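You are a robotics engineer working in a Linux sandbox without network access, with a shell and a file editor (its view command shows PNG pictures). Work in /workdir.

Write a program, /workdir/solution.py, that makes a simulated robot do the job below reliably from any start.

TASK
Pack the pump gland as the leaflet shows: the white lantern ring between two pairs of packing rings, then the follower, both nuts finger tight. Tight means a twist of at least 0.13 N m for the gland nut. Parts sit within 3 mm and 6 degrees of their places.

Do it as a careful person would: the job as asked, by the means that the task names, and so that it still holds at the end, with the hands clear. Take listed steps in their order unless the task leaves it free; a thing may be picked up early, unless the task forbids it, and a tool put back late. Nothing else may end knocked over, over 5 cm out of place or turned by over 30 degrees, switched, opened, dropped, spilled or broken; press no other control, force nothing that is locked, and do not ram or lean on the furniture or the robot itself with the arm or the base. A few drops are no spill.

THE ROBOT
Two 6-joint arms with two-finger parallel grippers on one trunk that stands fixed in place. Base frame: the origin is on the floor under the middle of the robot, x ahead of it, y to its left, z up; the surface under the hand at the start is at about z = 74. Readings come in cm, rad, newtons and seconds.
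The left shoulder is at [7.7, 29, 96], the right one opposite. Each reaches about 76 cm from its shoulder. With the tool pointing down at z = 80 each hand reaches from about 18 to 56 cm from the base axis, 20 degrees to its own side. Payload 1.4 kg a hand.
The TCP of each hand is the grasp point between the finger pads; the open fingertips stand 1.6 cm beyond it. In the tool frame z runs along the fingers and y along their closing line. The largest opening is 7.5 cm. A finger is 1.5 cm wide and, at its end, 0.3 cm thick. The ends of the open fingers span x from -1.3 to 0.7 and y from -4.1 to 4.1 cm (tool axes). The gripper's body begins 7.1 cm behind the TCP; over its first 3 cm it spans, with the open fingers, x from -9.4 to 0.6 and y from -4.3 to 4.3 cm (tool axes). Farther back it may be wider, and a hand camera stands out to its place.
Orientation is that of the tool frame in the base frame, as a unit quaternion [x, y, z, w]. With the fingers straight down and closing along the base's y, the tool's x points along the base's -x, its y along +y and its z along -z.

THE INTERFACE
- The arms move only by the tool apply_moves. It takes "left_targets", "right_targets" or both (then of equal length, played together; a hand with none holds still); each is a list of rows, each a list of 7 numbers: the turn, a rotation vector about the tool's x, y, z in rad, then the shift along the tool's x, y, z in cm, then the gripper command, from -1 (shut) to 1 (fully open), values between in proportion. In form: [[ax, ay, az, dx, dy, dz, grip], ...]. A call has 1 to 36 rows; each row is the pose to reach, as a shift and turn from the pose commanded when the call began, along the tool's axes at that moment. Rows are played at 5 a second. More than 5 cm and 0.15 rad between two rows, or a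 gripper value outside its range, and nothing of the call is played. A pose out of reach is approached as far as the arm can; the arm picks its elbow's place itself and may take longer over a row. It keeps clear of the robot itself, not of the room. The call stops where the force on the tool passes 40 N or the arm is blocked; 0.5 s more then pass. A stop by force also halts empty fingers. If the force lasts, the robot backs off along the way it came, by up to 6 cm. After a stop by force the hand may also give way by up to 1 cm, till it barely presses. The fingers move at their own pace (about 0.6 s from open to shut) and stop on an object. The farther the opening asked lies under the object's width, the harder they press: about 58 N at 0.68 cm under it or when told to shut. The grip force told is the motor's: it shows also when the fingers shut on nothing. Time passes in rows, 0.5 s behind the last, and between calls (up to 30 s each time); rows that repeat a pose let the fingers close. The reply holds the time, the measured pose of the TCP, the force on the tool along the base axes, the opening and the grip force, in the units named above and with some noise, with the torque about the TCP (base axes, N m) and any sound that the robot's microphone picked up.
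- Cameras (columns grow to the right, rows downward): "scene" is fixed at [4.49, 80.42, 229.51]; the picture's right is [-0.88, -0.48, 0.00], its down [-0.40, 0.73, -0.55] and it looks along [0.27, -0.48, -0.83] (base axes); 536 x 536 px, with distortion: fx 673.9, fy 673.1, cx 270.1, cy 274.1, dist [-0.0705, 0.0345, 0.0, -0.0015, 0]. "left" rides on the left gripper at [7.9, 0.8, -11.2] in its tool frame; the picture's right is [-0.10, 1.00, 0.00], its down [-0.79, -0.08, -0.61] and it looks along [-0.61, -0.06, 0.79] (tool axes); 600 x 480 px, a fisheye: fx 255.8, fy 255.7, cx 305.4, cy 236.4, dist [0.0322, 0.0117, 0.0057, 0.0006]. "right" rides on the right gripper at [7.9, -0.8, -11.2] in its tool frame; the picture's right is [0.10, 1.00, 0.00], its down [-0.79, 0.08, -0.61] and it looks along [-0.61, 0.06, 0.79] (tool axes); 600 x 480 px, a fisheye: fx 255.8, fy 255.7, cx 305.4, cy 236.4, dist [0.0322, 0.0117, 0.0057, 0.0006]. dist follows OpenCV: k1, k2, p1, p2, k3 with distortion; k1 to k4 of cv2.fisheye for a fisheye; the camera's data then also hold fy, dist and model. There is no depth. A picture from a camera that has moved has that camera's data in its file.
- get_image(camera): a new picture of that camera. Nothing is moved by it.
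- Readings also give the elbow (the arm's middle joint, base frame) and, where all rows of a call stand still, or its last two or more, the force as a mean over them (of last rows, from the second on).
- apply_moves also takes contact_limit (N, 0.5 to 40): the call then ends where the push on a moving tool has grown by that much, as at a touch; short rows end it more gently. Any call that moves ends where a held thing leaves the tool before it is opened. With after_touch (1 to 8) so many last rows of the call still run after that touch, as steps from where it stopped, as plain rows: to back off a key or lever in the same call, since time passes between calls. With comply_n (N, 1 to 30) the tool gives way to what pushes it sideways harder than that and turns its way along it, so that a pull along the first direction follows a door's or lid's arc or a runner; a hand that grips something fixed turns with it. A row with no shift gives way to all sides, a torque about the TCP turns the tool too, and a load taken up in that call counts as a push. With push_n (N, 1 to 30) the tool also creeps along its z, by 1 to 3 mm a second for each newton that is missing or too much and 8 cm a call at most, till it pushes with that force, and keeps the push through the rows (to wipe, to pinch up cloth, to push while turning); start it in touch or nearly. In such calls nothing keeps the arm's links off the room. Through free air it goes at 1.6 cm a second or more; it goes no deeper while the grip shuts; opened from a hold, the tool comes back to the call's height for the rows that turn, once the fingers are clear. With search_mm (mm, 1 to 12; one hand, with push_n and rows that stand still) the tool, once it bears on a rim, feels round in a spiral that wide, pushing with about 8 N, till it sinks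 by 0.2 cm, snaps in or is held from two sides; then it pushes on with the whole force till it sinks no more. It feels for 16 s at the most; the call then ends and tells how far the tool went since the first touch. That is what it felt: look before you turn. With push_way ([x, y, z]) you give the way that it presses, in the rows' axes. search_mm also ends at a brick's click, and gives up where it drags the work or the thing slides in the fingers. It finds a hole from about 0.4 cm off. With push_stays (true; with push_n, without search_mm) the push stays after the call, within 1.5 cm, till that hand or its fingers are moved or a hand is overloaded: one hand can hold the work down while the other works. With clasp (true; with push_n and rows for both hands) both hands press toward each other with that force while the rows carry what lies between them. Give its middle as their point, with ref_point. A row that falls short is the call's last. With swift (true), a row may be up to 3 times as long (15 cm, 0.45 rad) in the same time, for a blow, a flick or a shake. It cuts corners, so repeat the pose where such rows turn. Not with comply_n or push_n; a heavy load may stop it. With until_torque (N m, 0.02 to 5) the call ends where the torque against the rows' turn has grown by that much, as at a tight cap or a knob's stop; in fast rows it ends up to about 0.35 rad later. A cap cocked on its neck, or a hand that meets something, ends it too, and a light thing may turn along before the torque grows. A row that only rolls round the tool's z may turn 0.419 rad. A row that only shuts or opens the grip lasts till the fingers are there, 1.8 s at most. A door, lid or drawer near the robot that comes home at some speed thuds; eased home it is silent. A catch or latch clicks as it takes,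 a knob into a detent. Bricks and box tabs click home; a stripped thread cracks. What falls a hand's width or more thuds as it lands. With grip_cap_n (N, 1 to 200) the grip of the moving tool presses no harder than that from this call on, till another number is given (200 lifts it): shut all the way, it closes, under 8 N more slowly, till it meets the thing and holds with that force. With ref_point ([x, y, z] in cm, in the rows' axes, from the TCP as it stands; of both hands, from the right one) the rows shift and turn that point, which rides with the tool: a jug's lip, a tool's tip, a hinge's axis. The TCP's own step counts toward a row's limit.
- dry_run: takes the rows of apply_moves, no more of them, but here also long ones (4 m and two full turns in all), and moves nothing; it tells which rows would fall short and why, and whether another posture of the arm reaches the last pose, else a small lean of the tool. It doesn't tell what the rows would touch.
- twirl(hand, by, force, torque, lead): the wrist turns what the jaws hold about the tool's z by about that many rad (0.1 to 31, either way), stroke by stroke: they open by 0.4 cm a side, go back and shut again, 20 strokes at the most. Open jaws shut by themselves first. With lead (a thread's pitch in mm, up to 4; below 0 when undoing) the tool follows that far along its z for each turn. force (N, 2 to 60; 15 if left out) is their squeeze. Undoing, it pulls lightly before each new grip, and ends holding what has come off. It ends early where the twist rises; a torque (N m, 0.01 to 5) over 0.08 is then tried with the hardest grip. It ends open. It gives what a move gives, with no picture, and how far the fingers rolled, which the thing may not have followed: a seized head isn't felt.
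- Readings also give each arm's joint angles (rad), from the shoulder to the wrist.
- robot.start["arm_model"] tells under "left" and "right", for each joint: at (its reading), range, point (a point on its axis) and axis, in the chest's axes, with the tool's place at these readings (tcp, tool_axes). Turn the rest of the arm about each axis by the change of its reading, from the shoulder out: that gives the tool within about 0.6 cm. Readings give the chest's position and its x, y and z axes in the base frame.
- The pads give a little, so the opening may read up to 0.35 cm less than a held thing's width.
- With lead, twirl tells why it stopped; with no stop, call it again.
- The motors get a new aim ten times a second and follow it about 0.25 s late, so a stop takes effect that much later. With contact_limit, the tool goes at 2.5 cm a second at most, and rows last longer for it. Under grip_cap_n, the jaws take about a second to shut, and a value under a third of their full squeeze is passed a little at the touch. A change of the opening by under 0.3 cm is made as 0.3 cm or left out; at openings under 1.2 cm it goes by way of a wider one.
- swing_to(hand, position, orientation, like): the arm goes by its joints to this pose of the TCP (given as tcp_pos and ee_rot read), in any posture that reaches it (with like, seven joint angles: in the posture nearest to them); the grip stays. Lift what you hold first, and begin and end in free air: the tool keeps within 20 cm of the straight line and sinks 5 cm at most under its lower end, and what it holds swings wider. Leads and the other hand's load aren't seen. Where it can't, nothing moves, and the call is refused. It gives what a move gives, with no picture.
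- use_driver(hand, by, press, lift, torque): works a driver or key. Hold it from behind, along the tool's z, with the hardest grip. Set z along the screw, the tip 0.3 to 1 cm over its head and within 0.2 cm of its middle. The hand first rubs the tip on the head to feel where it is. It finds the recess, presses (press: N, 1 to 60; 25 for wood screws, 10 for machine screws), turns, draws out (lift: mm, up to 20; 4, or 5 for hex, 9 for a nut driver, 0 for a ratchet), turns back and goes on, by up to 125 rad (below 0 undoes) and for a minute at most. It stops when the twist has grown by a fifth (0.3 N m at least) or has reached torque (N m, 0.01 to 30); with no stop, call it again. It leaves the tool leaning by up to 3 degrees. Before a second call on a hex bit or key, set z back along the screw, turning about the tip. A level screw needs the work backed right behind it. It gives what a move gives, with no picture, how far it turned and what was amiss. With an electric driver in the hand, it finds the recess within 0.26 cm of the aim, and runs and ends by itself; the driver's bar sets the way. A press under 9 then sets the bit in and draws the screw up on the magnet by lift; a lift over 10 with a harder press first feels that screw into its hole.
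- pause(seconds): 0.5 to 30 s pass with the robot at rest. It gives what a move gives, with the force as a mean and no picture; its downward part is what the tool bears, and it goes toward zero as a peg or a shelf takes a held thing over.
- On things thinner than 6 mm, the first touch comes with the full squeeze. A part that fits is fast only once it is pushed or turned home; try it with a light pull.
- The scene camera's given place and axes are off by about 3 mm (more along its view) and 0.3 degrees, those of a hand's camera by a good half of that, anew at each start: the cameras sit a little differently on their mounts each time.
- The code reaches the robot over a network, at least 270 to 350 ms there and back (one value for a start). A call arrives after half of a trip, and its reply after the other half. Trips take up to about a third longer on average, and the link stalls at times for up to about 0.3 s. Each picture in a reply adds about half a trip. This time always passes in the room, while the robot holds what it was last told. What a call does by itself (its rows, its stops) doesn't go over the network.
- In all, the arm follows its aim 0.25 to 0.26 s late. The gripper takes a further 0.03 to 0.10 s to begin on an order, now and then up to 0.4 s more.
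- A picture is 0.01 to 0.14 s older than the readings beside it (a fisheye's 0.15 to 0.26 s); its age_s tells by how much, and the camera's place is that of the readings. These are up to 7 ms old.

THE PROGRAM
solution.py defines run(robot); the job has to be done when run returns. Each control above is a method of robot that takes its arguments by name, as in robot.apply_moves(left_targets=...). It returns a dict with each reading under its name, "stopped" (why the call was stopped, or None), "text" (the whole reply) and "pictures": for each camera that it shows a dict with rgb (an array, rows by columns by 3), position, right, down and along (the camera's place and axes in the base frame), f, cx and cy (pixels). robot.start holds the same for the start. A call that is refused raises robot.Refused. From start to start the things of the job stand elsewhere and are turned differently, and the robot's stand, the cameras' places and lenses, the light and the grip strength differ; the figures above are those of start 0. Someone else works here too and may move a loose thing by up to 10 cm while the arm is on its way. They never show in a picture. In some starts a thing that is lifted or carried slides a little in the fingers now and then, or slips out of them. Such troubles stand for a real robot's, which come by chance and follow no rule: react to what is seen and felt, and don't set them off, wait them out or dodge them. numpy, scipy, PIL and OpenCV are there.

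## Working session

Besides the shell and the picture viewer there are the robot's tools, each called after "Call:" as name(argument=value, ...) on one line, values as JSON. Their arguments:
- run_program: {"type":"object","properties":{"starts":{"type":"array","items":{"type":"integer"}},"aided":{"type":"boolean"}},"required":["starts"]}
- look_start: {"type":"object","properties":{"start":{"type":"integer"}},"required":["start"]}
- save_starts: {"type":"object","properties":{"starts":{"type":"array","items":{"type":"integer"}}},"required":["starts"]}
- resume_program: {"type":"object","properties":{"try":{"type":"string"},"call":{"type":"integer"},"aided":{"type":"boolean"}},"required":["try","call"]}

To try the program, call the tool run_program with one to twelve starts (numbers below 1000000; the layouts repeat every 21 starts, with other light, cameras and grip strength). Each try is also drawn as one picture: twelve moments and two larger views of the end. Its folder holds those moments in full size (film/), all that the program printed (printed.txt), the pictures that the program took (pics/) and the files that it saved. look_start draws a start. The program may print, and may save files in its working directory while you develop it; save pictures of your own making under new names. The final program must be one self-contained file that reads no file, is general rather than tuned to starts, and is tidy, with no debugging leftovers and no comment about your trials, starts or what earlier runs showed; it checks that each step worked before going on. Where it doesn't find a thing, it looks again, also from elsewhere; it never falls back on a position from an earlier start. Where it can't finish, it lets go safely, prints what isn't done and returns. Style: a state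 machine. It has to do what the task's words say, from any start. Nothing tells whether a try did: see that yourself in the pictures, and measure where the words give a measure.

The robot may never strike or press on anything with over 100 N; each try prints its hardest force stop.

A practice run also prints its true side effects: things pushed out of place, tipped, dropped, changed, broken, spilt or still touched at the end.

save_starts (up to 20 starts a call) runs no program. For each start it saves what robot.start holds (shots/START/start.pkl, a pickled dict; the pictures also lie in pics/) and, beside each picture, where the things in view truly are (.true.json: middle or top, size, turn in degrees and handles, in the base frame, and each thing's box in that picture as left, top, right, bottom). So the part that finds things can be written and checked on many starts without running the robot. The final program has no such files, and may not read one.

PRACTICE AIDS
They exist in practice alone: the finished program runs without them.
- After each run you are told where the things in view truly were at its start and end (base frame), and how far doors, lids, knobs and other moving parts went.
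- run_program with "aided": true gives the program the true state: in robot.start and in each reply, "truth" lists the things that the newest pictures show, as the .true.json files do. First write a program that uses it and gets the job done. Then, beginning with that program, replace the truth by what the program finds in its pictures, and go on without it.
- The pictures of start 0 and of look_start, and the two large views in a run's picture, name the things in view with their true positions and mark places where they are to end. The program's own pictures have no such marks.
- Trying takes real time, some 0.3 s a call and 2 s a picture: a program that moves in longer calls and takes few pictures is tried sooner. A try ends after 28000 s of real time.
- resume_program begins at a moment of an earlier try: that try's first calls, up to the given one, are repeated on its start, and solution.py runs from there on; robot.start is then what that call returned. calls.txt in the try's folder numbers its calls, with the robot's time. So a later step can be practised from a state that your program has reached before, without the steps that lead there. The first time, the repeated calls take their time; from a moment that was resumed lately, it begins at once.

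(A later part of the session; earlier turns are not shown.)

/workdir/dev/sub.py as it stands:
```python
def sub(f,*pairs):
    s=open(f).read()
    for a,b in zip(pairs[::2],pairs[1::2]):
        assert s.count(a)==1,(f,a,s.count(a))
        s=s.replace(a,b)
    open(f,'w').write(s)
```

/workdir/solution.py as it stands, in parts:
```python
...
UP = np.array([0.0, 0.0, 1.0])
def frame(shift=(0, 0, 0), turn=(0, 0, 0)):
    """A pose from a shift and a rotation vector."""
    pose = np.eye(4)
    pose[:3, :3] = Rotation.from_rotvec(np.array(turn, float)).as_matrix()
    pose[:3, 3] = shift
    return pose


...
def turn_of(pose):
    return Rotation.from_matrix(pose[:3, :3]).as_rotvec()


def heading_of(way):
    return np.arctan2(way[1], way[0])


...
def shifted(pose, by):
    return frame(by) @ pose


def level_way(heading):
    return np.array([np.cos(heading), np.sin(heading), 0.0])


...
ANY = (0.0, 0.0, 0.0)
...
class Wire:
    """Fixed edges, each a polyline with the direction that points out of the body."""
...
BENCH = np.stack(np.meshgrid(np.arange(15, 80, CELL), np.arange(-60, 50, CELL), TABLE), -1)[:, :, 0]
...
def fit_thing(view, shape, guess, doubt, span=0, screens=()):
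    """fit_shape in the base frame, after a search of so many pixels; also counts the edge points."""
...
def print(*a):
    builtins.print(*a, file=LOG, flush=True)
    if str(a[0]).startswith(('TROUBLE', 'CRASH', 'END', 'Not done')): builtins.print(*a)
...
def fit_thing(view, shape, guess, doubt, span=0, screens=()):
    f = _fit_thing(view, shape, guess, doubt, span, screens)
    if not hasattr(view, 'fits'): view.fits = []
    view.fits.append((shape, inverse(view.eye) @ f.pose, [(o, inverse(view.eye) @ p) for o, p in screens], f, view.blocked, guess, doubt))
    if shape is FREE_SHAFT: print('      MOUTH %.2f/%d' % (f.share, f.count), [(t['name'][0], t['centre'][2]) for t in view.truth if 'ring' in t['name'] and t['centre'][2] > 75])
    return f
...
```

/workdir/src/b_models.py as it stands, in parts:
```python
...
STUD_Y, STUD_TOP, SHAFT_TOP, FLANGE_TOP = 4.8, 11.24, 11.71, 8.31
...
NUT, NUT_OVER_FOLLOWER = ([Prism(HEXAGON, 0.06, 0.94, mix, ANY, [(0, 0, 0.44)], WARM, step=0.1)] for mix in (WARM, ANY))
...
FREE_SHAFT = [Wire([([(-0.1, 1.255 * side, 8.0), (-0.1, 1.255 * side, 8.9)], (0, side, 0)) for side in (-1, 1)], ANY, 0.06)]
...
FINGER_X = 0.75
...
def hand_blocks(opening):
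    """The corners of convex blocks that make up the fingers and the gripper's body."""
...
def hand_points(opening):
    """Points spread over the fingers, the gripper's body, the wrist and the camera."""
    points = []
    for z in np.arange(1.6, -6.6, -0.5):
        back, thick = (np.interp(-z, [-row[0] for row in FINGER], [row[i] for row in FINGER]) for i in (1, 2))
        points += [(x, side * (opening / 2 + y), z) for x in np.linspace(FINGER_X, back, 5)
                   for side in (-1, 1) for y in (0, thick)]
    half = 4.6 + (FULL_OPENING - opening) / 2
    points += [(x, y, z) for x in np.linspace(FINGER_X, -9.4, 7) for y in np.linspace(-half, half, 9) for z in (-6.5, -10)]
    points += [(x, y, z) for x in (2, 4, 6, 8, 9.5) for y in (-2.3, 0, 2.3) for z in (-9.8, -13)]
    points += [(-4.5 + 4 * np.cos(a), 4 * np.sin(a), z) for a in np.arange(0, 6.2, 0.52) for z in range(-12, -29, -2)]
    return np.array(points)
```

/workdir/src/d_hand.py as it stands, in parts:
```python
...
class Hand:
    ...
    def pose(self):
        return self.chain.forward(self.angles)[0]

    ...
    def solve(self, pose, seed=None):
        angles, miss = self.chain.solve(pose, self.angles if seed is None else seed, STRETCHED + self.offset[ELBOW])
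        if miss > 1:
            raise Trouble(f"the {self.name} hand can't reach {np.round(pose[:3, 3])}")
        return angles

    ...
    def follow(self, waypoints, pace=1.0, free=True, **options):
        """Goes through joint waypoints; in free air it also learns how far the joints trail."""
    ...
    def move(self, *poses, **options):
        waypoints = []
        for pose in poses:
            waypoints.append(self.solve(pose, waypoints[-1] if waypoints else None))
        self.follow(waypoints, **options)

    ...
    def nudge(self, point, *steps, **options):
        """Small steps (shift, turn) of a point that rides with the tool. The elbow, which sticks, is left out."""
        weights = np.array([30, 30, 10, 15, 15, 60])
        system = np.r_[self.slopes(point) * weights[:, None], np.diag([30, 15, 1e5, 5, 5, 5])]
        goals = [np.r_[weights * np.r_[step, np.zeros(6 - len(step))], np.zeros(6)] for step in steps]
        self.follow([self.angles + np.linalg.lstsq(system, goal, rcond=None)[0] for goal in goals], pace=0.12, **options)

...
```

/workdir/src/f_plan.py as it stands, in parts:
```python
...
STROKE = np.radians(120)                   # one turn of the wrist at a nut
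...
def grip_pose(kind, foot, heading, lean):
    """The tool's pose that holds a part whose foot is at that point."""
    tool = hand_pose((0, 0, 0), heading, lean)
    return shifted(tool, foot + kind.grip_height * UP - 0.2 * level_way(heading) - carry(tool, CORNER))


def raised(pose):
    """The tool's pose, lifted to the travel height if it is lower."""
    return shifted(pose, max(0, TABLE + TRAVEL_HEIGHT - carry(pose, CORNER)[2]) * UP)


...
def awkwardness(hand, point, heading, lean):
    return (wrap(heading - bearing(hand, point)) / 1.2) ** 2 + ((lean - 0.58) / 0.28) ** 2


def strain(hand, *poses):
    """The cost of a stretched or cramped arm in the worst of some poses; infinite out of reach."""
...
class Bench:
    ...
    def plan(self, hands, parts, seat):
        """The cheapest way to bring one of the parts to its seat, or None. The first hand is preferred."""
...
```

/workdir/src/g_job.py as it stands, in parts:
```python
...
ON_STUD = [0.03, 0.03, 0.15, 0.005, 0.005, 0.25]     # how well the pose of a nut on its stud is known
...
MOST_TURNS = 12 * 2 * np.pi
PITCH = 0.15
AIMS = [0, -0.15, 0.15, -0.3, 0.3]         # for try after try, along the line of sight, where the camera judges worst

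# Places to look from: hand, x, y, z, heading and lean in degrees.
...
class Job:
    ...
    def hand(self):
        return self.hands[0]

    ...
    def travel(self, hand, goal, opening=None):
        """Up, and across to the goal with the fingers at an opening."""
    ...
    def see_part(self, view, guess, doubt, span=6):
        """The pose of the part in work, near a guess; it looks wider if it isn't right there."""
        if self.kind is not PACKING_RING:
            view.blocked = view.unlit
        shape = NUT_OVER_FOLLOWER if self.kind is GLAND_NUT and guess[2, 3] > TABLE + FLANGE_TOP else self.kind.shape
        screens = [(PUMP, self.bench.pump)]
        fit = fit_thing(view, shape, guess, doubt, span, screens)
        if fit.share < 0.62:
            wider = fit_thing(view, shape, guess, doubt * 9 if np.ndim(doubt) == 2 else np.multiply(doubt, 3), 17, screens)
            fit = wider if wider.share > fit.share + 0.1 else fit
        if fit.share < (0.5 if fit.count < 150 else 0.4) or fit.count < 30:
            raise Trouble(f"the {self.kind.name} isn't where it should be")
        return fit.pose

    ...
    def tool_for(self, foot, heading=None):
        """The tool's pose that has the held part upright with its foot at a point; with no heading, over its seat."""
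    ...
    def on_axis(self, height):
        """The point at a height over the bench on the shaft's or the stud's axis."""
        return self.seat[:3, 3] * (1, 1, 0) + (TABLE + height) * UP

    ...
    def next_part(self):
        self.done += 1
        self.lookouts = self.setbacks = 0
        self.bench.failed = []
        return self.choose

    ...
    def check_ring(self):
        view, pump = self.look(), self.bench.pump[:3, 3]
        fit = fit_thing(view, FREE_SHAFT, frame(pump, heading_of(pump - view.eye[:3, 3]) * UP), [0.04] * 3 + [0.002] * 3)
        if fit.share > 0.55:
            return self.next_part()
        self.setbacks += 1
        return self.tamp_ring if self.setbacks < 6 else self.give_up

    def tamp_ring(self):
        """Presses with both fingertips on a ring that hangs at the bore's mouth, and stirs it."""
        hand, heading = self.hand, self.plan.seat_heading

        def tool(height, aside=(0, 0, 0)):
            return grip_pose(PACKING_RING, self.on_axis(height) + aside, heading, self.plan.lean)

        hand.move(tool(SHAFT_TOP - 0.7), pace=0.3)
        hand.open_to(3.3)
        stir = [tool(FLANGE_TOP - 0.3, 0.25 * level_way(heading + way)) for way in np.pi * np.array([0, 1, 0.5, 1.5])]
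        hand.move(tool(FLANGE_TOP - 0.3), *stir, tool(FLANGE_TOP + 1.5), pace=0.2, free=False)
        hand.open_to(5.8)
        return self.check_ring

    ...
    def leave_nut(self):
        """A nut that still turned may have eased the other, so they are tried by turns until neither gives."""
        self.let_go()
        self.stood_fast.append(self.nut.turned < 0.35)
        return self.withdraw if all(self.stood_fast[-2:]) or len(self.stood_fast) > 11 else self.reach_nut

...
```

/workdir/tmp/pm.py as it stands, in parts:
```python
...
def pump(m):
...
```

```bash
cd /workdir && cat src/c_kin.py src/d_hand.py src/e_see.py src/f_plan.py
```

```text
# ---------------------------------------------------------------- kinematics

JOINTS = [0, 1, 3, 4, 5, 6]
SHOULDER, ELBOW, LEAST_BEND = 1, 2, 0.3


def hand_pose(point, heading, lean):
    """The tool with its fingers down and leaning toward the heading, closing level across it."""
    return frame(point, heading * UP) @ frame(turn=(0, np.pi - lean, 0))


class Chain:
    """Forward and inverse kinematics of one arm."""

    def __init__(self, model, chest):
        self.home = np.array(model["at"])[JOINTS]
        self.low, self.high = np.array(model["range"])[JOINTS].T
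        self.points = carry(chest, model["point"])[JOINTS]
        self.axes = unit(np.array(model["axis"])[JOINTS] @ chest[:3, :3].T)
        self.cross = [np.cross(np.eye(3), axis) for axis in self.axes]
        self.tool = chest @ frame(model["tcp"], Rotation.from_matrix(np.array(model["tool_axes"]).T).as_rotvec())

    def forward(self, angles):
        """The tool's pose and its Jacobian."""
        turn, shift, axes, points = np.eye(3), np.zeros(3), [], []
        for angle, axis, point, cross in zip(angles - self.home, self.axes, self.points, self.cross):
            axes.append(turn @ axis)
            points.append(turn @ point + shift)
            turn = turn @ (np.eye(3) + np.sin(angle) * cross + (1 - np.cos(angle)) * cross @ cross)
            shift = points[-1] - turn @ point
        pose = np.eye(4)
        pose[:3, :3], pose[:3, 3] = turn, shift
        pose = pose @ self.tool
        return pose, np.c_[np.cross(axes, pose[:3, 3] - np.array(points)), axes].T

    def solve(self, target, seed=None, bend=LEAST_BEND):
        """Joint angles for a pose or the nearest to it, and how far (about cm) they miss it."""
        angles = np.array(self.home if seed is None else seed)
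        weights, low = np.array([1, 1, 1, 20, 20, 20]), np.where(np.arange(6) == ELBOW, bend, self.low)
        for _ in range(40):
            pose, jacobian = self.forward(angles)
            error = weights * np.r_[target[:3, 3] - pose[:3, 3], turn_of(target @ inverse(pose))]
            jacobian, free = jacobian * weights[:, None], np.ones(6, bool)
            for _ in range(2):
                slopes = jacobian * free
                step = slopes.T @ np.linalg.solve(slopes @ slopes.T + 0.3 * np.eye(6), error)
                free &= np.where(step > 0, angles < self.high, angles > low)
            if np.abs(step).max() < 2e-5:
                break
            angles = np.clip(angles + step / max(1, np.abs(step).max() / 0.4), low, self.high)
        return angles, np.linalg.norm(error)

    def between(self, start, end, shift, turn):
        """Evenly spaced joint angles up to the end, so close that the tool never steps farther than this."""
        count = 1
        while True:
            path = np.linspace(start, end, count + 1)
            poses = [self.forward(angles)[0] for angles in path]
            steps = [inverse(a) @ b for a, b in zip(poses, poses[1:])]
            longest = max(max(np.linalg.norm(step[:3, 3]) / shift, np.linalg.norm(turn_of(step)) / turn) for step in steps)
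            if longest < 1:
                return list(path[1:])
            count = int(count * longest) + 1


# -------------------------------------------------------------------- a hand

FRICTION = np.array([9, 27, 20, 17, 17, 15]) * 1e-3     # how far each joint trails its command
BACKLASH = np.array([4, 0, 0, 0, 2.5, 2.5]) * 1e-3      # play between motor and link, either way
DEAD_BAND = np.array([0.7, 2, 3, 1.3, 1.3, 2]) * 1e-3       # steps too small to try
SAG = np.array([1.6, 1.6, 1.6, 10, 10, 10]) * 1e-4      # how far each joint yields for each N cm of load
STIR = 0.012
STRETCHED = 0.39                                        # the elbow's reading at the end of the reach


class Trouble(Exception):
    """A step that went wrong."""


class Hand:
    """One arm: its readings, its command, and how the true arm differs from both."""

    def __init__(self, robot, name):
        self.robot, self.name = robot, name
        start = robot.start
        chest = frame(start["chest position"], Rotation.from_matrix(np.array(start["chest axes"]).T).as_rotvec())
        self.chain = Chain(start["arm_model"][name], chest)
        self.shoulder = self.chain.points[0]
        self.mount = inverse(self.chain.tool) @ View(start["pictures"][name]).pose
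        self.offset, self.slack, self.offsets_seen = np.zeros(6), np.zeros(6), []
        self.lag, self.load = np.array([-FRICTION, FRICTION]), 0.0
        self.motors = self.chain.home
        self.note(start)
        self.aim, self.command = self.chain.tool, self.motors
        self.wanted = self.asked = FULL_OPENING

    @property
    def angles(self):
        return self.motors + self.offset + self.slack

    @property
    def pose(self):
        return self.chain.forward(self.angles)[0]

    @property
    def heading(self):
        return wrap(yaw_of(self.pose) - np.pi)

    def note(self, reply):
        self.opening, self.twist = reply[self.name + "_gripper_width"], reply[self.name + "_wrist_torque"][2]
        motors = np.array(reply[self.name + "_joint angles"])[JOINTS]
        self.slack = np.clip(self.slack - (motors - self.motors), -BACKLASH, BACKLASH)
        self.motors = motors

    def solve(self, pose, seed=None):
        angles, miss = self.chain.solve(pose, self.angles if seed is None else seed, STRETCHED + self.offset[ELBOW])
        if miss > 1:
            raise Trouble(f"the {self.name} hand can't reach {np.round(pose[:3, 3])}")
        return angles

    def sag(self, angles):
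        return SAG * self.load * self.chain.forward(angles)[1][2]

    def commands(self, path):
        """Joint commands that lead along a path in spite of friction, backlash and load."""
        at, command, way, rows = self.angles, self.motors, np.zeros(6), []
        for goal in path:
            moving = np.abs(goal - at) > DEAD_BAND
            way = np.where(moving, np.sign(goal - at), way)
            ahead = goal - self.offset + way * BACKLASH + np.where(way > 0, self.lag[1], self.lag[0])
            at, command = np.where(moving, goal, at), np.where(moving, ahead, command)
            rows.append(np.clip(command + self.sag(goal), self.chain.low, self.chain.high))
        return rows, way

    def play(self, commands, **options):
        """Sets the fingers, then sends joint commands as rows of tool poses; gives the reason of a stop."""
        poses, last = [self.aim] * (self.wanted != self.asked), self.command
        for command in commands:
            poses += [self.chain.forward(angles)[0] for angles in self.chain.between(last, command, 4.7, 0.14)]
            last = command
        self.asked, grip = self.wanted, 2 * self.wanted / FULL_OPENING - 1
        for first in range(0, len(poses), 36):
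            chunk = poses[first:first + 36]
            steps = [inverse(self.aim) @ pose for pose in chunk]
            rows = [[*map(float, turn_of(step)), *map(float, step[:3, 3]), float(grip)] for step in steps]
            reply = self.robot.apply_moves(**{self.name + "_targets": rows}, **options)
            self.note(reply)
            self.aim, self.command = chunk[-1], last
            if reply["stopped"]:
                self.aim, self.command, self.asked = self.chain.forward(self.motors)[0], self.motors, None
                return reply["stopped"]
            if "out of reach" in reply["text"]:
                self.rest()
                break
        return None

    def rest(self):
        """Commands the arm to where it is. That ends any push, and any doubt about its last command."""
        command = self.motors + self.sag(self.angles)
        aim = self.chain.forward(command)[0]
        with suppress(self.robot.Refused):
            reply = self.robot.swing_to(hand=self.name, position=aim[:3, 3].tolist(), like=np.insert(command, 2, 0).tolist(),
                                        orientation=Rotation.from_matrix(aim[:3, :3]).as_quat().tolist())
            self.note(reply)
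            self.command = self.motors if reply["stopped"] else command
            self.aim = self.chain.forward(self.command)[0]

    def follow(self, waypoints, pace=1.0, free=True, **options):
        """Goes through joint waypoints; in free air it also learns how far the joints trail."""
        path, last = [], self.angles
        for goal in waypoints:
            if path and np.abs(goal - last).max() < 1e-4:
                continue
            path += self.chain.between(last, goal, 4.2 * pace, 0.125 * pace)
            before, last = path[-2] if len(path) > 1 else last, goal
        path[-1:] = [before + (last - before) * share for share in (0.6, 0.9, 1.0, 1.0)]
        commands, way = self.commands(path)
        began = self.motors
        stopped = self.play(commands, **options)
        if stopped:
            raise Trouble(f"the {self.name} arm was stopped: {stopped}")
        if free and self.command is commands[-1]:
            self.learn_lag(way, self.motors - began)

    def learn_lag(self, way, moved):
        """A joint that has moved shows its lag; one that sticks shows that its lag is larger still."""
        trail = self.command - self.sag(self.angles) - self.motors
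        for joint in np.flatnonzero(way):
            side = int(way[joint] > 0)
            excess = np.clip(trail[joint] - self.lag[side, joint], -0.015, 0.015)
            if way[joint] * moved[joint] > 0.001:
                self.lag[side, joint] += 0.7 * excess
            elif way[joint] * excess > 0:
                self.lag[side, joint] += excess
        self.lag = np.clip(self.lag, -2 * FRICTION, 2 * FRICTION)

    def move(self, *poses, **options):
        waypoints = []
        for pose in poses:
            waypoints.append(self.solve(pose, waypoints[-1] if waypoints else None))
        self.follow(waypoints, **options)

    def slopes(self, point):
        """The Jacobian of a point that rides with the tool."""
        tool, jacobian = self.chain.forward(self.angles)
        jacobian[:3] += np.cross(jacobian[3:].T, point - tool[:3, 3]).T
        return jacobian

    def dip(self, point, depth):
        """Lowers a point with the shoulder alone, which strays least, and then stirs it with the wrist."""
        shoulder, _, nod, sway = np.eye(6)[SHOULDER:SHOULDER + 4]
        low = self.angles - shoulder * depth / self.slopes(point)[2, SHOULDER]
        self.follow([low + STIR * way for way in (0, nod, -nod, sway - nod, nod - sway, 0)], pace=0.1, free=False)

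    def dip_end(self, point, height):
        """Where a dip brings the point at that height."""
        way = self.slopes(point)[:3, SHOULDER]
        return point + way * (height - point[2]) / way[2]

    def nudge(self, point, *steps, **options):
        """Small steps (shift, turn) of a point that rides with the tool. The elbow, which sticks, is left out."""
        weights = np.array([30, 30, 10, 15, 15, 60])
        system = np.r_[self.slopes(point) * weights[:, None], np.diag([30, 15, 1e5, 5, 5, 5])]
        goals = [np.r_[weights * np.r_[step, np.zeros(6 - len(step))], np.zeros(6)] for step in steps]
        self.follow([self.angles + np.linalg.lstsq(system, goal, rcond=None)[0] for goal in goals], pace=0.12, **options)

    def home_in(self, point, shift, turn=(0, 0, 0)):
        """Nudges in free air until the motors' readings show that the shift is made."""
        riding, goal = carry(inverse(self.pose), point), frame(turn=turn) @ self.pose
        for _ in range(3):
            at = carry(self.pose, riding)
            self.nudge(at, np.r_[point + shift - at, turn_of(goal @ inverse(self.pose))])
            miss = point + shift - carry(self.pose, riding)
            if np.linalg.norm(miss[:2]) < 0.06 and abs(miss[2]) < 0.2:
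                return

    def open_to(self, opening, **options):
        self.wanted = opening
        stopped = self.play([self.command], **options)
        if stopped:
            raise Trouble(f"the {self.name} fingers were stopped: {stopped}")

    def picture(self):
        """A new picture from this hand, with the fingers blocked out."""
        view = View(self.robot.get_image(camera=self.name)["pictures"][self.name])
        self.block_fingers(view)
        view.eye = self.pose @ self.mount
        return view

    def block_fingers(self, view):
        for block in hand_blocks(self.opening):
            edges = (block[:, None, None] + np.linspace(0, 1, 5)[:, None] * (block[None, :, None] - block[:, None, None]))
            view.cover(view.blocked, carry(inverse(self.mount), edges.reshape(-1, 3)))

    def calibrate(self, view):
        """Finds how the camera sits on the hand from the fingertips in its picture."""
        tips, guess = fingertips(self.opening), inverse(self.mount)
        tool, share = fit_shape(view, tips, guess, [0.2, 0.2, 0.2, 0.003, 0.003, 0.003],
                                start=search_shape(view, tips, guess, 8))
        if share > 0.5:
            self.mount = inverse(tool)

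    def doubt_about(self, pose, joint_doubt):
        """The covariance, in its own frame, of a fixed thing's pose as this hand knows it."""
        jacobian = self.slopes(pose[:3, 3])
        spread = np.r_[pose[:3, :3].T @ jacobian[:3], pose[:3, :3].T @ jacobian[3:]] * joint_doubt
        return spread @ spread.T + np.diag(np.square([0.08] * 3 + [0.001] * 3))

    def believe(self, pose, angles=None):
        """Takes the pose as the tool's true one, now or when the arm was thought to have these angles."""
        angles = self.angles if angles is None else angles
        self.offset = self.offset + self.chain.solve(pose, angles, 0)[0] - angles
        self.offsets_seen.insert(0, (angles, self.offset))

    def expect(self, angles):
        """Takes up the joint offsets that were seen in the posture most like this one."""
        if self.offsets_seen:
            self.offset = min(self.offsets_seen, key=lambda seen: np.linalg.norm(seen[0] - angles))[1]


# ------------------------------------------------------------ finding things

CELL = 0.2
BENCH = np.stack(np.meshgrid(np.arange(15, 80, CELL), np.arange(-60, 50, CELL), TABLE), -1)[:, :, 0]


class Overhead:
    """A picture laid flat on a level above the bench; colours are logarithms over the bench's own."""

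    def __init__(self, view, height, screens=()):
        points = BENCH + height * UP
        pixels = np.float32(view.project(carry(inverse(view.eye), points)))
        covered = np.zeros_like(view.blocked)
        for shape, pose in screens:
            for prism in shape:
                view.cover(covered, carry(inverse(view.eye) @ pose, prism.corners))
        steep = unit(view.eye[:3, 3] - points)[..., 2] > 0.3
        self.seen = steep & view.sees(pixels) & (cv2.remap(covered, pixels, None, cv2.INTER_NEAREST) == 0)
        colours = np.log(np.maximum(cv2.blur(view.sample(pixels), (3, 3)), 0) + 4)
        if self.seen.any():
            colours -= np.median(colours[self.seen], axis=0)
        self.colours = colours.transpose(2, 0, 1)

    def where(self, test):
        return test(*self.colours) & self.seen

    def patches(self, test, radius, most=9, shyness=0.7):
        """The middles of round patches of a colour, best first; shyness counts against crowded ones."""
        reach = int((radius + 2.5) / CELL)
        away = np.hypot(*np.mgrid[-reach:reach + 1, -reach:reach + 1]) * CELL
        inside, around = away <= radius, (away > radius + 1.5) & (away <= radius + 2.5)
        filled = cv2.filter2D(np.float32(self.where(test)), -1, inside / inside.sum())
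        crowded = cv2.filter2D(np.float32(self.seen & ~is_bench(*self.colours)), -1, around / around.sum())
        score = filled - shyness * crowded
        found = []
        while score.max() > 0.2 and len(found) < most:
            found.append(BENCH[np.unravel_index(score.argmax(), score.shape)])
            score[np.linalg.norm(BENCH - found[-1], axis=-1) < 1.5 * radius + 0.5] = 0
        return found


def fit_thing(view, shape, guess, doubt, span=0, screens=()):
    """fit_shape in the base frame, after a search of so many pixels; also counts the edge points."""
    to_camera = inverse(view.eye)
    guess, screens = to_camera @ guess, [(other, to_camera @ pose) for other, pose in screens]
    start = search_shape(view, shape, guess, span, screens) if span else None
    reaches = [reach for reach in (16, 12, 8, 6) if reach < span] + [4, 3, 2, 2]
    pose, share = fit_shape(view, shape, guess, doubt, reaches, screens, start)
    return Fit(view.eye @ pose, share, len(visible_edges(view, shape, pose, screens)[0]))


def find_pump(view, hand):
    """The pump's pose as a picture shows it, with its x away from the robot, or None."""
    free = np.diag(np.square([5, 5, 0, 0, 0, 0.5]))
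    guesses = [frame(middle, yaw * UP) for middle in Overhead(view, 3.5).patches(is_blue, 5, 2, 0)
               for yaw in np.radians([-60, -30, 0, 30, 60, 90])]
    fits = [fit_thing(view, PUMP, guess, hand.doubt_about(guess, 0.03) + free, 20) for guess in guesses]
    fits = [fit for fit in fits if fit.share > 0.68 and fit.count > 150]
    if not fits:
        return None
    seen = max(fits, key=lambda fit: fit.share).pose
    return seen @ frame(turn=np.pi * UP * (seen[0, 0] < 0))


def find_parts(view, screens):
    """The loose parts that a picture shows lying on the bench."""
    found = []
    doubt, span = ([1, 1, 0.2, 0.01, 0.01, 0.3], 6) if view.anchored else ([1.5, 1.5, 1.5, 0.04, 0.04, 0.3], 9)
    for kind in (GLAND_FOLLOWER, LANTERN_RING, PACKING_RING, GLAND_NUT):
        others = screens + [(part.kind.shape, part.pose) for part in found]
        for middle in Overhead(view, 0.8 * kind.height, others).patches(kind.colour, kind.radius):
            fits = [fit_thing(view, kind.shape, frame(middle, yaw * UP), doubt, span, others)
                    for yaw in np.radians(kind.trial_yaws)]
            fit = max(fits, key=lambda fit: fit.share)
            part = Part(kind, fit.pose)
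            if fit.share > 0.62 and fit.count > 60 and not any(part.overlaps(other) for other in found):
                found.append(part)
    return found


def find_leaflet(view, screens):
    """The corners of the outline that the leaflet's front throws on the bench."""
    white = cv2.morphologyEx(np.uint8(Overhead(view, 0, screens).where(is_white)), cv2.MORPH_OPEN, np.ones((5, 5)))
    _, labels, sizes, _ = cv2.connectedComponentsWithStats(white)
    cells = BENCH[(labels > 0) & (sizes[labels, cv2.CC_STAT_AREA] * CELL ** 2 > 60)][:, :2]
    return cv2.convexHull(np.float32(cells))[:, 0] if len(cells) else np.zeros((0, 2))


# ------------------------------------------------------------------ planning

TRAVEL_HEIGHT = 15.5                       # of the fingers over the bench, clear of the pump
LEANS = np.radians([20, 28, 35, 42, 49])
STROKE = np.radians(120)                   # one turn of the wrist at a nut
RELAY_COST = 8                             # of setting a part down to take it anew
LEAFLET_SLOPE = 0.33                       # how far the leaflet leans back for each cm of height

Plan = namedtuple("Plan", "cost hand part heading lean opening seat_heading")


def grip_pose(kind, foot, heading, lean):
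    """The tool's pose that holds a part whose foot is at that point."""
    tool = hand_pose((0, 0, 0), heading, lean)
    return shifted(tool, foot + kind.grip_height * UP - 0.2 * level_way(heading) - carry(tool, CORNER))


def raised(pose):
    """The tool's pose, lifted to the travel height if it is lower."""
    return shifted(pose, max(0, TABLE + TRAVEL_HEIGHT - carry(pose, CORNER)[2]) * UP)


def bearing(hand, point):
    return heading_of(point - hand.shoulder)


def awkwardness(hand, point, heading, lean):
    return (wrap(heading - bearing(hand, point)) / 1.2) ** 2 + ((lean - 0.58) / 0.28) ** 2


def strain(hand, *poses):
    """The cost of a stretched or cramped arm in the worst of some poses; infinite out of reach."""
    chain, angles, worst = hand.chain, None, 0
    for pose in poses:
        angles, miss = chain.solve(pose, angles)
        bend = angles[ELBOW]
        if miss > 0.05 or bend > 2.6 or np.minimum(angles - chain.low, chain.high - angles).min() < 0.08:
            return np.inf
        worst = max(worst, 16 * max(0, 1.2 - bend, bend - 2.25) ** 2)
    return worst


class Bench:
    """What is known to stand on the bench, and the ways to pick things up among it."""

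    def __init__(self):
        self.pump, self.parts, self.leaflet = None, [], np.zeros((0, 2))
        self.fitted, self.failed = [], []

    def take_stock(self, view):
        """Enters the parts that a picture shows, and gives them."""
        screens = [(PUMP, self.pump)] + self.fitted
        self.leaflet = np.r_[self.leaflet, find_leaflet(view, screens)]
        found = find_parts(view, screens)
        self.parts = found + [part for part in self.parts if not any(part.overlaps(new) for new in found)]
        return found

    def all_of(self, kind):
        return [part for part in self.parts if part.kind is kind]

    def forget(self, part):
        self.parts = [other for other in self.parts if other is not part]

    def gap(self, points, but=None):
        """How near some points come to anything on the bench but one part."""
        things = [(PUMP, self.pump)] + [(part.kind.shape, part.pose) for part in self.parts if part is not but]
        gaps = []
        for shape, pose in things:
            local = carry(inverse(pose), points)
            if np.linalg.norm(local[:, :2], axis=1).min() < 15:
                gaps += [prism.gap(local) for prism in shape]
        if len(self.leaflet):
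            card = Prism(np.c_[self.leaflet, np.zeros(len(self.leaflet))], TABLE, TABLE + 27)
            gaps.append(card.gap(points - (points[:, 2:] - TABLE) * (LEAFLET_SLOPE, 0, 0)))
        return min(gaps, default=np.inf)

    def pick_cost(self, hand, part, heading, lean):
        """The cost of taking a part this way, and the fingers' opening for it."""
        tool = grip_pose(part.kind, part.pose[:3, 3], heading, lean)
        cost = strain(hand, tool, shifted(tool, 3 * UP))
        if cost == np.inf:
            return cost, None
        cost += min(2, 0.4 * strain(hand, raised(tool)))
        gaps = [self.gap(carry(tool, hand_points(opening)), part) for opening in part.kind.openings]
        return min((cost + tight + 6 * max(0, 1.2 - gap) ** 2 if gap > 0.1 else np.inf, opening)
                   for tight, (gap, opening) in enumerate(zip(gaps, part.kind.openings)))

    def seat_cost(self, hand, kind, seat, grip, lean):
        """The cost of the best way to hold a part over its seat, and the hand's heading: None for a relay."""
        foot = seat[:3, 3]
        if kind is GLAND_FOLLOWER and lean == LEANS[-1]:
            return RELAY_COST, None
        if kind is GLAND_FOLLOWER:
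            ways = [[yaw_of(seat) + grip - turn_in_grip(kind, grip) + half] for half in (0, np.pi)]
        elif kind is GLAND_NUT:
            ways = [bearing(hand, foot) + np.array([0.5, -0.5]) * STROKE - aside for aside in (0, 0.1, 0.2)]
        else:
            ways = [[bearing(hand, foot) + aside] for aside in (0, -0.3, 0.3)]
        cost, heading = min(
            (np.mean([awkwardness(hand, foot, heading, lean) for heading in way])
             + strain(hand, *[grip_pose(kind, foot + rise * UP, heading, lean) for heading in way for rise in (0, 1)]), way[0])
            for way in ways)
        return (cost, heading) if cost < RELAY_COST else (RELAY_COST, None)

    def letdowns(self, hand, part, heading, lean):
        """A cost for each failed try that was much like this one."""
        return sum((1 + (plan.lean == lean) + (abs(wrap(plan.heading - heading)) < 0.3))
                   for plan in self.failed if plan.hand is hand and plan.part.distance(part) < 2)

    def free_spots(self):
        """Places on the bench, those first that both hands reach best."""
        handy = self.pump[:3, 3] - (16, 0, 0)
        return sorted(BENCH[::10, 75:175:10].reshape(-1, 3), key=lambda spot: np.linalg.norm((spot - handy) * (2, 1, 0)))

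    def plan(self, hands, parts, seat):
        """The cheapest way to bring one of the parts to its seat, or None. The first hand is preferred."""
        options = []
        for hand, part, lean in product(hands, parts, LEANS):
            foot = part.pose[:3, 3]
            far = np.linalg.norm(foot - hand.shoulder) / 8 + 0.3 * (hand is not hands[0])
            for grip, cost in part.kind.grips.items():
                heading = wrap(yaw_of(part.pose) + np.radians(grip))
                if abs(wrap(heading - bearing(hand, foot))) < 1.9:
                    cost += far + awkwardness(hand, foot, heading, lean) + self.letdowns(hand, part, heading, lean)
                    options.append((cost, hand, part, grip, heading, lean))
        best, seat_costs = None, {}
        for cost, hand, part, grip, heading, lean in sorted(options, key=lambda option: option[0]):
            limit = best.cost if best else np.inf
            if cost >= limit:
                break
            key = hand, lean, grip if part.kind is GLAND_FOLLOWER else None
            if key not in seat_costs:
                seat_costs[key] = self.seat_cost(hand, part.kind, seat, np.radians(grip), lean)
            seat_cost, seat_heading = seat_costs[key]
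            if cost + seat_cost < limit:
                pick_cost, opening = self.pick_cost(hand, part, heading, lean)
                if cost + seat_cost + pick_cost < limit:
                    best = Plan(cost + seat_cost + pick_cost, hand, part, heading, lean, opening, seat_heading)
        return best
```

```bash
cd /workdir && cat > /tmp/tw.py <<'EOF'
exec(open('dev/sub.py').read())
sub('src/g_job.py',
"        if fit.share > 0.55:\n            return self.next_part()",
"        if fit.share > 0.7 - 0.1 * min(self.setbacks, 2):\n            return self.next_part()",
"        if fit.share < (0.5 if fit.count < 150 else 0.4) or fit.count < 30:",
"        if fit.share < 0.42 or fit.count < 30:",
"        return self.withdraw if all(self.stood_fast[-2:]) or len(self.stood_fast) > 11 else self.reach_nut",
"        return self.withdraw if self.stood_fast[-2:] == [True, True] or len(self.stood_fast) > 11 else self.reach_nut")
EOF
python /tmp/tw.py; grep -n "0.7 - 0.1\|0.42\|True, True" src/g_job.py; ls; ls tries 2>/dev/null | tail -3; cat dev/h2.py | head -80
```

```text
132:        if fit.share < 0.42 or fit.count < 30:
325:        if fit.share > 0.7 - 0.1 * min(self.setbacks, 2):
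482:        return self.withdraw if self.stood_fast[-2:] == [True, True] or len(self.stood_fast) > 11 else self.reach_nut
__pycache__
dev
mk.sh
pics
runs
shots
solution.py
src
start0
tmp
tools_mont.py


# ---- dev harness
import pickle, time, os, sys, types, traceback
np.set_printoptions(precision=2, suppress=True, linewidth=200)
D = np.radians
import builtins
LOG = open('dev.txt', 'w')
def print(*a):
    builtins.print(*a, file=LOG, flush=True)
    if str(a[0]).startswith(('TROUBLE', 'CRASH', 'END', 'Not done')): builtins.print(*a)
class Spy:
    def __init__(s, robot, n=0):
        s.robot = robot; s.start = robot.start; s.log = []; s.n = n; s.t = 0; s.truth = []
        s.keep(robot.start)
    def keep(s, rep):
        s.t = rep.get('t', s.t)
        if rep.get('truth') and rep.get('pictures'): s.truth = rep['truth']
    def __getattr__(s, name):
        f = getattr(s.robot, name)
        if not callable(f) or name == 'Refused': return f
        def call(**kw):
            rep = f(**kw); s.n += 1; s.keep(rep)
            s.log.append((s.n, name, kw, {k: v for k, v in rep.items() if k != 'pictures'}))
            if name != 'get_image':
                h = kw.get('hand') or ('left' if 'left_targets' in kw else 'right')
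                extra = [l for l in rep['text'].split('\n') if not l.startswith(('t:', 'left_', 'right_', 'chest', 'truth')) and 'allow a turn' not in l]
                print('   #%d t%.0f %s rows %d F' % (s.n, s.t, h[0], len(kw.get(h + '_targets', []))), rep[h + '_force'], 'T', rep[h + '_wrist_torque'], 'w', rep[h + '_gripper_width'], rep[h + '_grasp_force'], ('STOPPED %s' % rep['stopped']) if rep.get('stopped') else '', ' '.join(extra)[:300])
            return rep
        return call
def picklable():
    m = sys.modules.setdefault('devsol', types.ModuleType('devsol'))
    for k, c in list(globals().items()):
        if isinstance(c, (type, types.FunctionType)) and c.__module__ in ('<run_path>', 'devsol', '__main__', 'solution'): c.__module__ = 'devsol'; setattr(m, k, c)
KINDS = {k.name: k for k in ORDER}
Kind.__reduce__ = lambda k: (kind_named, (k.name,))
def kind_named(n): return KINDS[n]
SPY = None; FITS = []; VIEWS = []
_fit_thing = fit_thing
def fit_thing(view, shape, guess, doubt, span=0, screens=()):
    f = _fit_thing(view, shape, guess, doubt, span, screens)
    if not hasattr(view, 'fits'): view.fits = []
    view.fits.append((shape, inverse(view.eye) @ f.pose, [(o, inverse(view.eye) @ p) for o, p in screens], f, view.blocked, guess, doubt))
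    if shape is FREE_SHAFT: print('      MOUTH %.2f/%d' % (f.share, f.count), [(t['name'][0], t['centre'][2]) for t in view.truth if 'ring' in t['name'] and t['centre'][2] > 75])
    return f
def show(view):
    fits = getattr(view, 'fits', [])
    fits = [f for f in fits if f[3].share > .6 or f is fits[0] or f is fits[-1]][:14]
    a, b, c, d = (170, 40, 430, 260); sc = 3
    im = cv2.resize((255 * (view.rgb[b:d, a:c, ::-1] / 255) ** .75).astype(np.uint8), None, fx=sc, fy=sc, interpolation=cv2.INTER_CUBIC)
    keep = view.blocked
    for f in fits:
        view.blocked = f[4]
        for u in visible_edges(view, f[0], f[1], f[2])[1]:
            cv2.circle(im, tuple(np.rint((u - (a, b) + .5) * sc * 16 - 8).astype(int)), 14, (0, 255, 255) if f[0] is PUMP else (0, 0, 255), -1, cv2.LINE_AA, 4)
    view.blocked = keep
    cv2.imwrite('o_%03d_%s.jpg' % (view.n, view.state), im, [cv2.IMWRITE_JPEG_QUALITY, 85])
def flush():
    while VIEWS:
        v = VIEWS.pop()
        show(v)
        pickle.dump(dict(picture=v.picture, eye=v.eye, blocked=np.packbits(v.first_blocked), truth=v.truth, state=v.state, extra=v.extra, fits=[([k for k, g in globals().items() if g is f[0] and k.isupper()], f[1], f[3].share, f[3].count, f[5], f[6]) for f in getattr(v, 'fits', [])]), open('v_%03d.pkl' % v.n, 'wb'))
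_view_init = View.__init__
def view_init(self, picture): _view_init(self, picture); self.picture = picture
View.__init__ = view_init
_picture = Hand.picture
def picture(self):
    flush(); v = _picture(self); v.n = SPY.n; v.state = SPY.state; v.truth = SPY.truth; v.first_blocked = v.blocked.copy()
    v.extra = dict(hand=self.name, mount=self.mount, opening=self.opening, angles=self.angles, pump=SPY.job.bench.pump, held=SPY.job.held, done=SPY.job.done); VIEWS.append(v); return v
Hand.picture = picture
_follow = Hand.follow
def follow(self, waypoints, *a, **k):
    at = self.angles; m = self.motors
    try: return _follow(self, waypoints, *a, **k)
    finally:
        i = lambda x: np.rint(1000 * x).astype(int).tolist()
        print('      want', i(waypoints[-1] - at), 'miss', i(waypoints[-1] - self.angles), 'trail', i(self.command - self.motors), 'lag', i(self.lag))
Hand.follow = follow
_look = Job.look
def look(self, *a, **k):
```

```bash
cd /workdir && python - <<'EOF'
exec(open('dev/sub.py').read())
sub('src/g_job.py', "0.7 - 0.1 * min(self.setbacks, 2):", "0.7 - 0.1 * self.setbacks:")
EOF
cat src/*.py > solution.py && python -m py_compile solution.py && python - <<'EOF'
import ast, re, collections
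src = open('/workdir/solution.py').read()
tree = ast.parse(src)
words = collections.Counter(re.findall(r'[A-Za-z_][A-Za-z_0-9]*', re.sub(r'#.*', '', re.sub(r'""".*?"""', '', src, flags=re.S))))
names = set()
for n in ast.walk(tree):
    if isinstance(n, (ast.FunctionDef, ast.ClassDef)): names.add(n.name)
    if isinstance(n, ast.Name) and isinstance(n.ctx, ast.Store): names.add(n.id)
    if isinstance(n, ast.Attribute) and isinstance(n.ctx, ast.Store): names.add(n.attr)
    if isinstance(n, ast.arg): names.add(n.arg)
    if isinstance(n, ast.alias): names.add(n.asname or n.name)
print('once:', [n for n in names if words[n] < 2])
# per-function unused locals
for f in ast.walk(tree):
    if isinstance(f, ast.FunctionDef):
        st = {n.id for n in ast.walk(f) if isinstance(n, ast.Name) and isinstance(n.ctx, ast.Store)} | {a.arg for a in f.args.args}
        ld = {n.id for n in ast.walk(f) if isinstance(n, ast.Name) and isinstance(n.ctx, ast.Load)}
        u = st - ld - {'_', 'self'}
        if u: print(f.name, u)
at_st = {n.attr for n in ast.walk(tree) if isinstance(n, ast.Attribute) and isinstance(n.ctx, ast.Store)}
at_ld = {n.attr for n in ast.walk(tree) if isinstance(n, ast.Attribute) and isinstance(n.ctx, ast.Load)}
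print('attrs never read', at_st - at_ld)
for i, l in enumerate(src.split('\n'), 1):
    if len(l) > 125: print(i, len(l))
print(len(src.split('\n')), 'lines', len(src), 'chars')
EOF
grep -l -i "crack" runs/*/*/dev.txt 2>/dev/null | head; ls runs | tail -3; ls runs/$(ls runs | tail -1) | head -5
```

```text
once: ['run']
is_warm {'g'}
edges {'eye'}
hides {'eye', 'margin'}
attrs never read set()
949 127
1338 137
1353 126
1363 126
1396 132
1501 129
1531 lines 73552 chars
026_start69
026_start70
026_start75
calls.txt
dev.txt
film
film.png
log.pkl
```

```bash
cd /workdir && awk 'length > 120 {print FILENAME": "FNR": "length": "$0}' src/*.py
```

```text
src/b_models.py: 32: 124: FREE_SHAFT = [Wire([([(-0.1, 1.255 * side, 8.0), (-0.1, 1.255 * side, 8.9)], (0, side, 0)) for side in (-1, 1)], ANY, 0.06)]
src/b_models.py: 142: 123:     points += [(x, y, z) for x in np.linspace(FINGER_X, -9.4, 7) for y in np.linspace(-half, half, 9) for z in (-6.5, -10)]
src/c_kin.py: 62: 123:             longest = max(max(np.linalg.norm(step[:3, 3]) / shift, np.linalg.norm(turn_of(step)) / turn) for step in steps)
src/d_hand.py: 99: 125:             reply = self.robot.swing_to(hand=self.name, position=aim[:3, 3].tolist(), like=np.insert(command, 2, 0).tolist(),
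src/d_hand.py: 162: 121:         self.follow([self.angles + np.linalg.lstsq(system, goal, rcond=None)[0] for goal in goals], pace=0.12, **options)
src/d_hand.py: 189: 122:             edges = (block[:, None, None] + np.linspace(0, 1, 5)[:, None] * (block[None, :, None] - block[:, None, None]))
src/f_plan.py: 103: 127:              + strain(hand, *[grip_pose(kind, foot + rise * UP, heading, lean) for heading in way for rise in (0, 1)]), way[0])
src/f_plan.py: 115: 121:         return sorted(BENCH[::10, 75:175:10].reshape(-1, 3), key=lambda spot: np.linalg.norm((spot - handy) * (2, 1, 0)))
src/g_job.py: 88: 122:             hand.follow([hand.chain.solve(shifted(start, share * lift), hand.angles, bend)[0] for share in (0.2, 0.5, 1)])
src/g_job.py: 130: 123:             wider = fit_thing(view, shape, guess, doubt * 9 if np.ndim(doubt) == 2 else np.multiply(doubt, 3), 17, screens)
src/g_job.py: 230: 122:         self.travel(self.hand, raised(grip_pose(self.kind, plan.part.pose[:3, 3], plan.heading, plan.lean)), plan.opening)
src/g_job.py: 324: 121:         fit = fit_thing(view, FREE_SHAFT, frame(pump, heading_of(pump - view.eye[:3, 3]) * UP), [0.04] * 3 + [0.002] * 3)
src/g_job.py: 351: 137:             hand.nudge(foot, np.r_[0, 0, 0, 0, 0, turn], *[np.r_[down, 0, 0, turn + side * twist] for side in (0, 1, -1, 0)], free=False)
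src/g_job.py: 366: 126:             hand.nudge(foot, *[(0, 0, -0.5) + 0.3 * level_way(way) for way in np.pi * np.array([0, 1, 0.5, 1.5])], free=False)
src/g_job.py: 376: 126:         hand.move(*[self.tool_for(seat - 0.45 * UP, first - share * STROKE) for share in np.linspace(0.1, 1, 10)], free=False)
src/g_job.py: 409: 132:         return max((fit_thing(view, NUT_OVER_FOLLOWER, guess, ON_STUD, 0, screens) for guess in guesses), key=lambda fit: fit.share)
src/g_job.py: 514: 129:                 self.travel(self.hand, grip_pose(self.kind, self.on_axis(SHAFT_TOP + 1), self.plan.seat_heading, self.plan.lean))
```

```bash
cd /workdir && cp -r src /tmp/src_before_tidy && python - <<'EOF'
exec(open('dev/sub.py').read())
sub('src/b_models.py',
"FREE_SHAFT = [Wire([([(-0.1, 1.255 * side, 8.0), (-0.1, 1.255 * side, 8.9)], (0, side, 0)) for side in (-1, 1)], ANY, 0.06)]",
"FREE_SHAFT = [Wire([([(-0.1, 1.255 * side, z) for z in (8.0, 8.9)], (0, side, 0)) for side in (-1, 1)], ANY, 0.06)]",
"    points += [(x, y, z) for x in np.linspace(FINGER_X, -9.4, 7) for y in np.linspace(-half, half, 9) for z in (-6.5, -10)]",
"    points += product(np.linspace(FINGER_X, -9.4, 7), np.linspace(-half, half, 9), (-6.5, -10))",
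"    points += [(x, y, z) for x in (2, 4, 6, 8, 9.5) for y in (-2.3, 0, 2.3) for z in (-9.8, -13)]",
"    points += product((2, 4, 6, 8, 9.5), (-2.3, 0, 2.3), (-9.8, -13))")
sub('src/c_kin.py',
"            longest = max(max(np.linalg.norm(step[:3, 3]) / shift, np.linalg.norm(turn_of(step)) / turn) for step in steps)",
"            longest = max(max(np.linalg.norm(step[:3, 3]) / shift, np.linalg.norm(turn_of(step)) / turn)\n                          for step in steps)")
sub('src/d_hand.py',
"""            reply = self.robot.swing_to(hand=self.name, position=aim[:3, 3].tolist(), like=np.insert(command, 2, 0).tolist(),
                                        orientation=Rotation.from_matrix(aim[:3, :3]).as_quat().tolist())""",
"""            reply = self.robot.swing_to(hand=self.name, position=aim[:3, 3].tolist(),
                                        orientation=Rotation.from_matrix(aim[:3, :3]).as_quat().tolist(),
                                        like=np.insert(command, 2, 0).tolist())""",
"        self.follow([self.angles + np.linalg.lstsq(system, goal, rcond=None)[0] for goal in goals], pace=0.12, **options)",
"        waypoints = [self.angles + np.linalg.lstsq(system, goal, rcond=None)[0] for goal in goals]\n        self.follow(waypoints, pace=0.12, **options)",
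"            edges = (block[:, None, None] + np.linspace(0, 1, 5)[:, None] * (block[None, :, None] - block[:, None, None]))",
"            edges = np.linspace(block[:, None], block[None, :], 5)")
sub('src/f_plan.py',
"""        cost, heading = min(
            (np.mean([awkwardness(hand, foot, heading, lean) for heading in way])
             + strain(hand, *[grip_pose(kind, foot + rise * UP, heading, lean) for heading in way for rise in (0, 1)]), way[0])
            for way in ways)
""",
"""
        def cost_of(way):
            poses = [grip_pose(kind, foot + rise * UP, heading, lean) for heading in way for rise in (0, 1)]
            return np.mean([awkwardness(hand, foot, heading, lean) for heading in way]) + strain(hand, *poses)

        cost, heading = min((cost_of(way), way[0]) for way in ways)
""",
"""        handy = self.pump[:3, 3] - (16, 0, 0)
        return sorted(BENCH[::10, 75:175:10].reshape(-1, 3), key=lambda spot: np.linalg.norm((spot - handy) * (2, 1, 0)))""",
"""        handy, spots = self.pump[:3, 3] - (16, 0, 0), BENCH[::10, 75:175:10].reshape(-1, 3)
        return sorted(spots, key=lambda spot: np.linalg.norm((spot - handy) * (2, 1, 0)))""")
sub('src/g_job.py',
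"            hand.follow([hand.chain.solve(shifted(start, share * lift), hand.angles, bend)[0] for share in (0.2, 0.5, 1)])",
"            poses = [shifted(start, share * lift) for share in (0.2, 0.5, 1)]\n            hand.follow([hand.chain.solve(pose, hand.angles, bend)[0] for pose in poses])",
"            wider = fit_thing(view, shape, guess, doubt * 9 if np.ndim(doubt) == 2 else np.multiply(doubt, 3), 17, screens)",
"            wider = fit_thing(view, shape, guess, np.multiply(doubt, 3 ** np.ndim(doubt)), 17, screens)",
"        self.travel(self.hand, raised(grip_pose(self.kind, plan.part.pose[:3, 3], plan.heading, plan.lean)), plan.opening)",
"        goal = grip_pose(self.kind, plan.part.pose[:3, 3], plan.heading, plan.lean)\n        self.travel(self.hand, raised(goal), plan.opening)",
"        fit = fit_thing(view, FREE_SHAFT, frame(pump, heading_of(pump - view.eye[:3, 3]) * UP), [0.04] * 3 + [0.002] * 3)",
"        facing = frame(pump, heading_of(pump - view.eye[:3, 3]) * UP)\n        fit = fit_thing(view, FREE_SHAFT, facing, [0.04] * 3 + [0.002] * 3)",
"            hand.nudge(foot, np.r_[0, 0, 0, 0, 0, turn], *[np.r_[down, 0, 0, turn + side * twist] for side in (0, 1, -1, 0)], free=False)",
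"            wriggle = [np.r_[down, 0, 0, turn + side * twist] for side in (0, 1, -1, 0)]\n            hand.nudge(foot, np.r_[0, 0, 0, 0, 0, turn], *wriggle, free=False)",
"            hand.nudge(foot, *[(0, 0, -0.5) + 0.3 * level_way(way) for way in np.pi * np.array([0, 1, 0.5, 1.5])], free=False)",
"            hand.nudge(foot, *[(0, 0, -0.5) + 0.3 * level_way(way) for way in STIR_WAYS], free=False)",
"        stir = [tool(FLANGE_TOP - 0.3, 0.25 * level_way(heading + way)) for way in np.pi * np.array([0, 1, 0.5, 1.5])]",
"        stir = [tool(FLANGE_TOP - 0.3, 0.25 * level_way(heading + way)) for way in STIR_WAYS]",
"PITCH = 0.15\n", "PITCH = 0.15\nSTIR_WAYS = np.pi * np.array([0, 1, 0.5, 1.5])\n",
"        hand.move(*[self.tool_for(seat - 0.45 * UP, first - share * STROKE) for share in np.linspace(0.1, 1, 10)], free=False)",
"        stroke = [self.tool_for(seat - 0.45 * UP, first - share * STROKE) for share in np.linspace(0.1, 1, 10)]\n        hand.move(*stroke, free=False)",
"        return max((fit_thing(view, NUT_OVER_FOLLOWER, guess, ON_STUD, 0, screens) for guess in guesses), key=lambda fit: fit.share)",
"        fits = [fit_thing(view, NUT_OVER_FOLLOWER, guess, ON_STUD, 0, screens) for guess in guesses]\n        return max(fits, key=lambda fit: fit.share)",
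"                self.travel(self.hand, grip_pose(self.kind, self.on_axis(SHAFT_TOP + 1), self.plan.seat_heading, self.plan.lean))",
"                over_shaft = self.on_axis(SHAFT_TOP + 1)\n                self.travel(self.hand, grip_pose(self.kind, over_shaft, self.plan.seat_heading, self.plan.lean))")
EOF
awk 'length > 120 {print FILENAME": "FNR": "length}' src/*.py
cat /tmp/src_before_tidy/*.py > /tmp/old_sol.py; cat src/*.py > solution.py; cp solution.py /tmp/new_sol.py; cd /tmp && python - <<'EOF'
import numpy as np, old_sol as o, new_sol as n
print(np.abs(o.hand_points(5.3) - n.hand_points(5.3)).max())
b = n.hand_blocks(4.0)[1]
e1 = (b[:, None, None] + np.linspace(0, 1, 5)[:, None] * (b[None, :, None] - b[:, None, None])).reshape(-1,3)
e2 = np.linspace(b[:, None], b[None, :], 5).reshape(-1,3)
print(e1.shape, e2.shape, set(map(tuple, e1.round(6))) == set(map(tuple, e2.round(6))))
print([np.abs(a[0]-c[0]).max() for a, c in zip(o.FREE_SHAFT[0].found, n.FREE_SHAFT[0].found)])
EOF
```

```text
0.0
(320, 3) (320, 3) True
[np.float64(0.0), np.float64(0.0)]
```

```bash
cd /workdir && python - <<'EOF'
s = open('src/a_geom.py').read()
if not s.startswith('"""'):
    s = '''"""Packs a pump gland: two packing rings, the lantern ring, two packing rings, the follower and two nuts.

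Things are found by fitting their outlines to the hand cameras' pictures. The arms' readings are off by
degrees, so the pump, which stands fixed, serves in each picture as the mark that tells where the hand truly is.
"""
''' + s
    open('src/a_geom.py', 'w').write(s)
EOF
cat src/*.py > solution.py && python -m py_compile solution.py && cp solution.py tmp/final_v1.py
```

```text
(no output)
```

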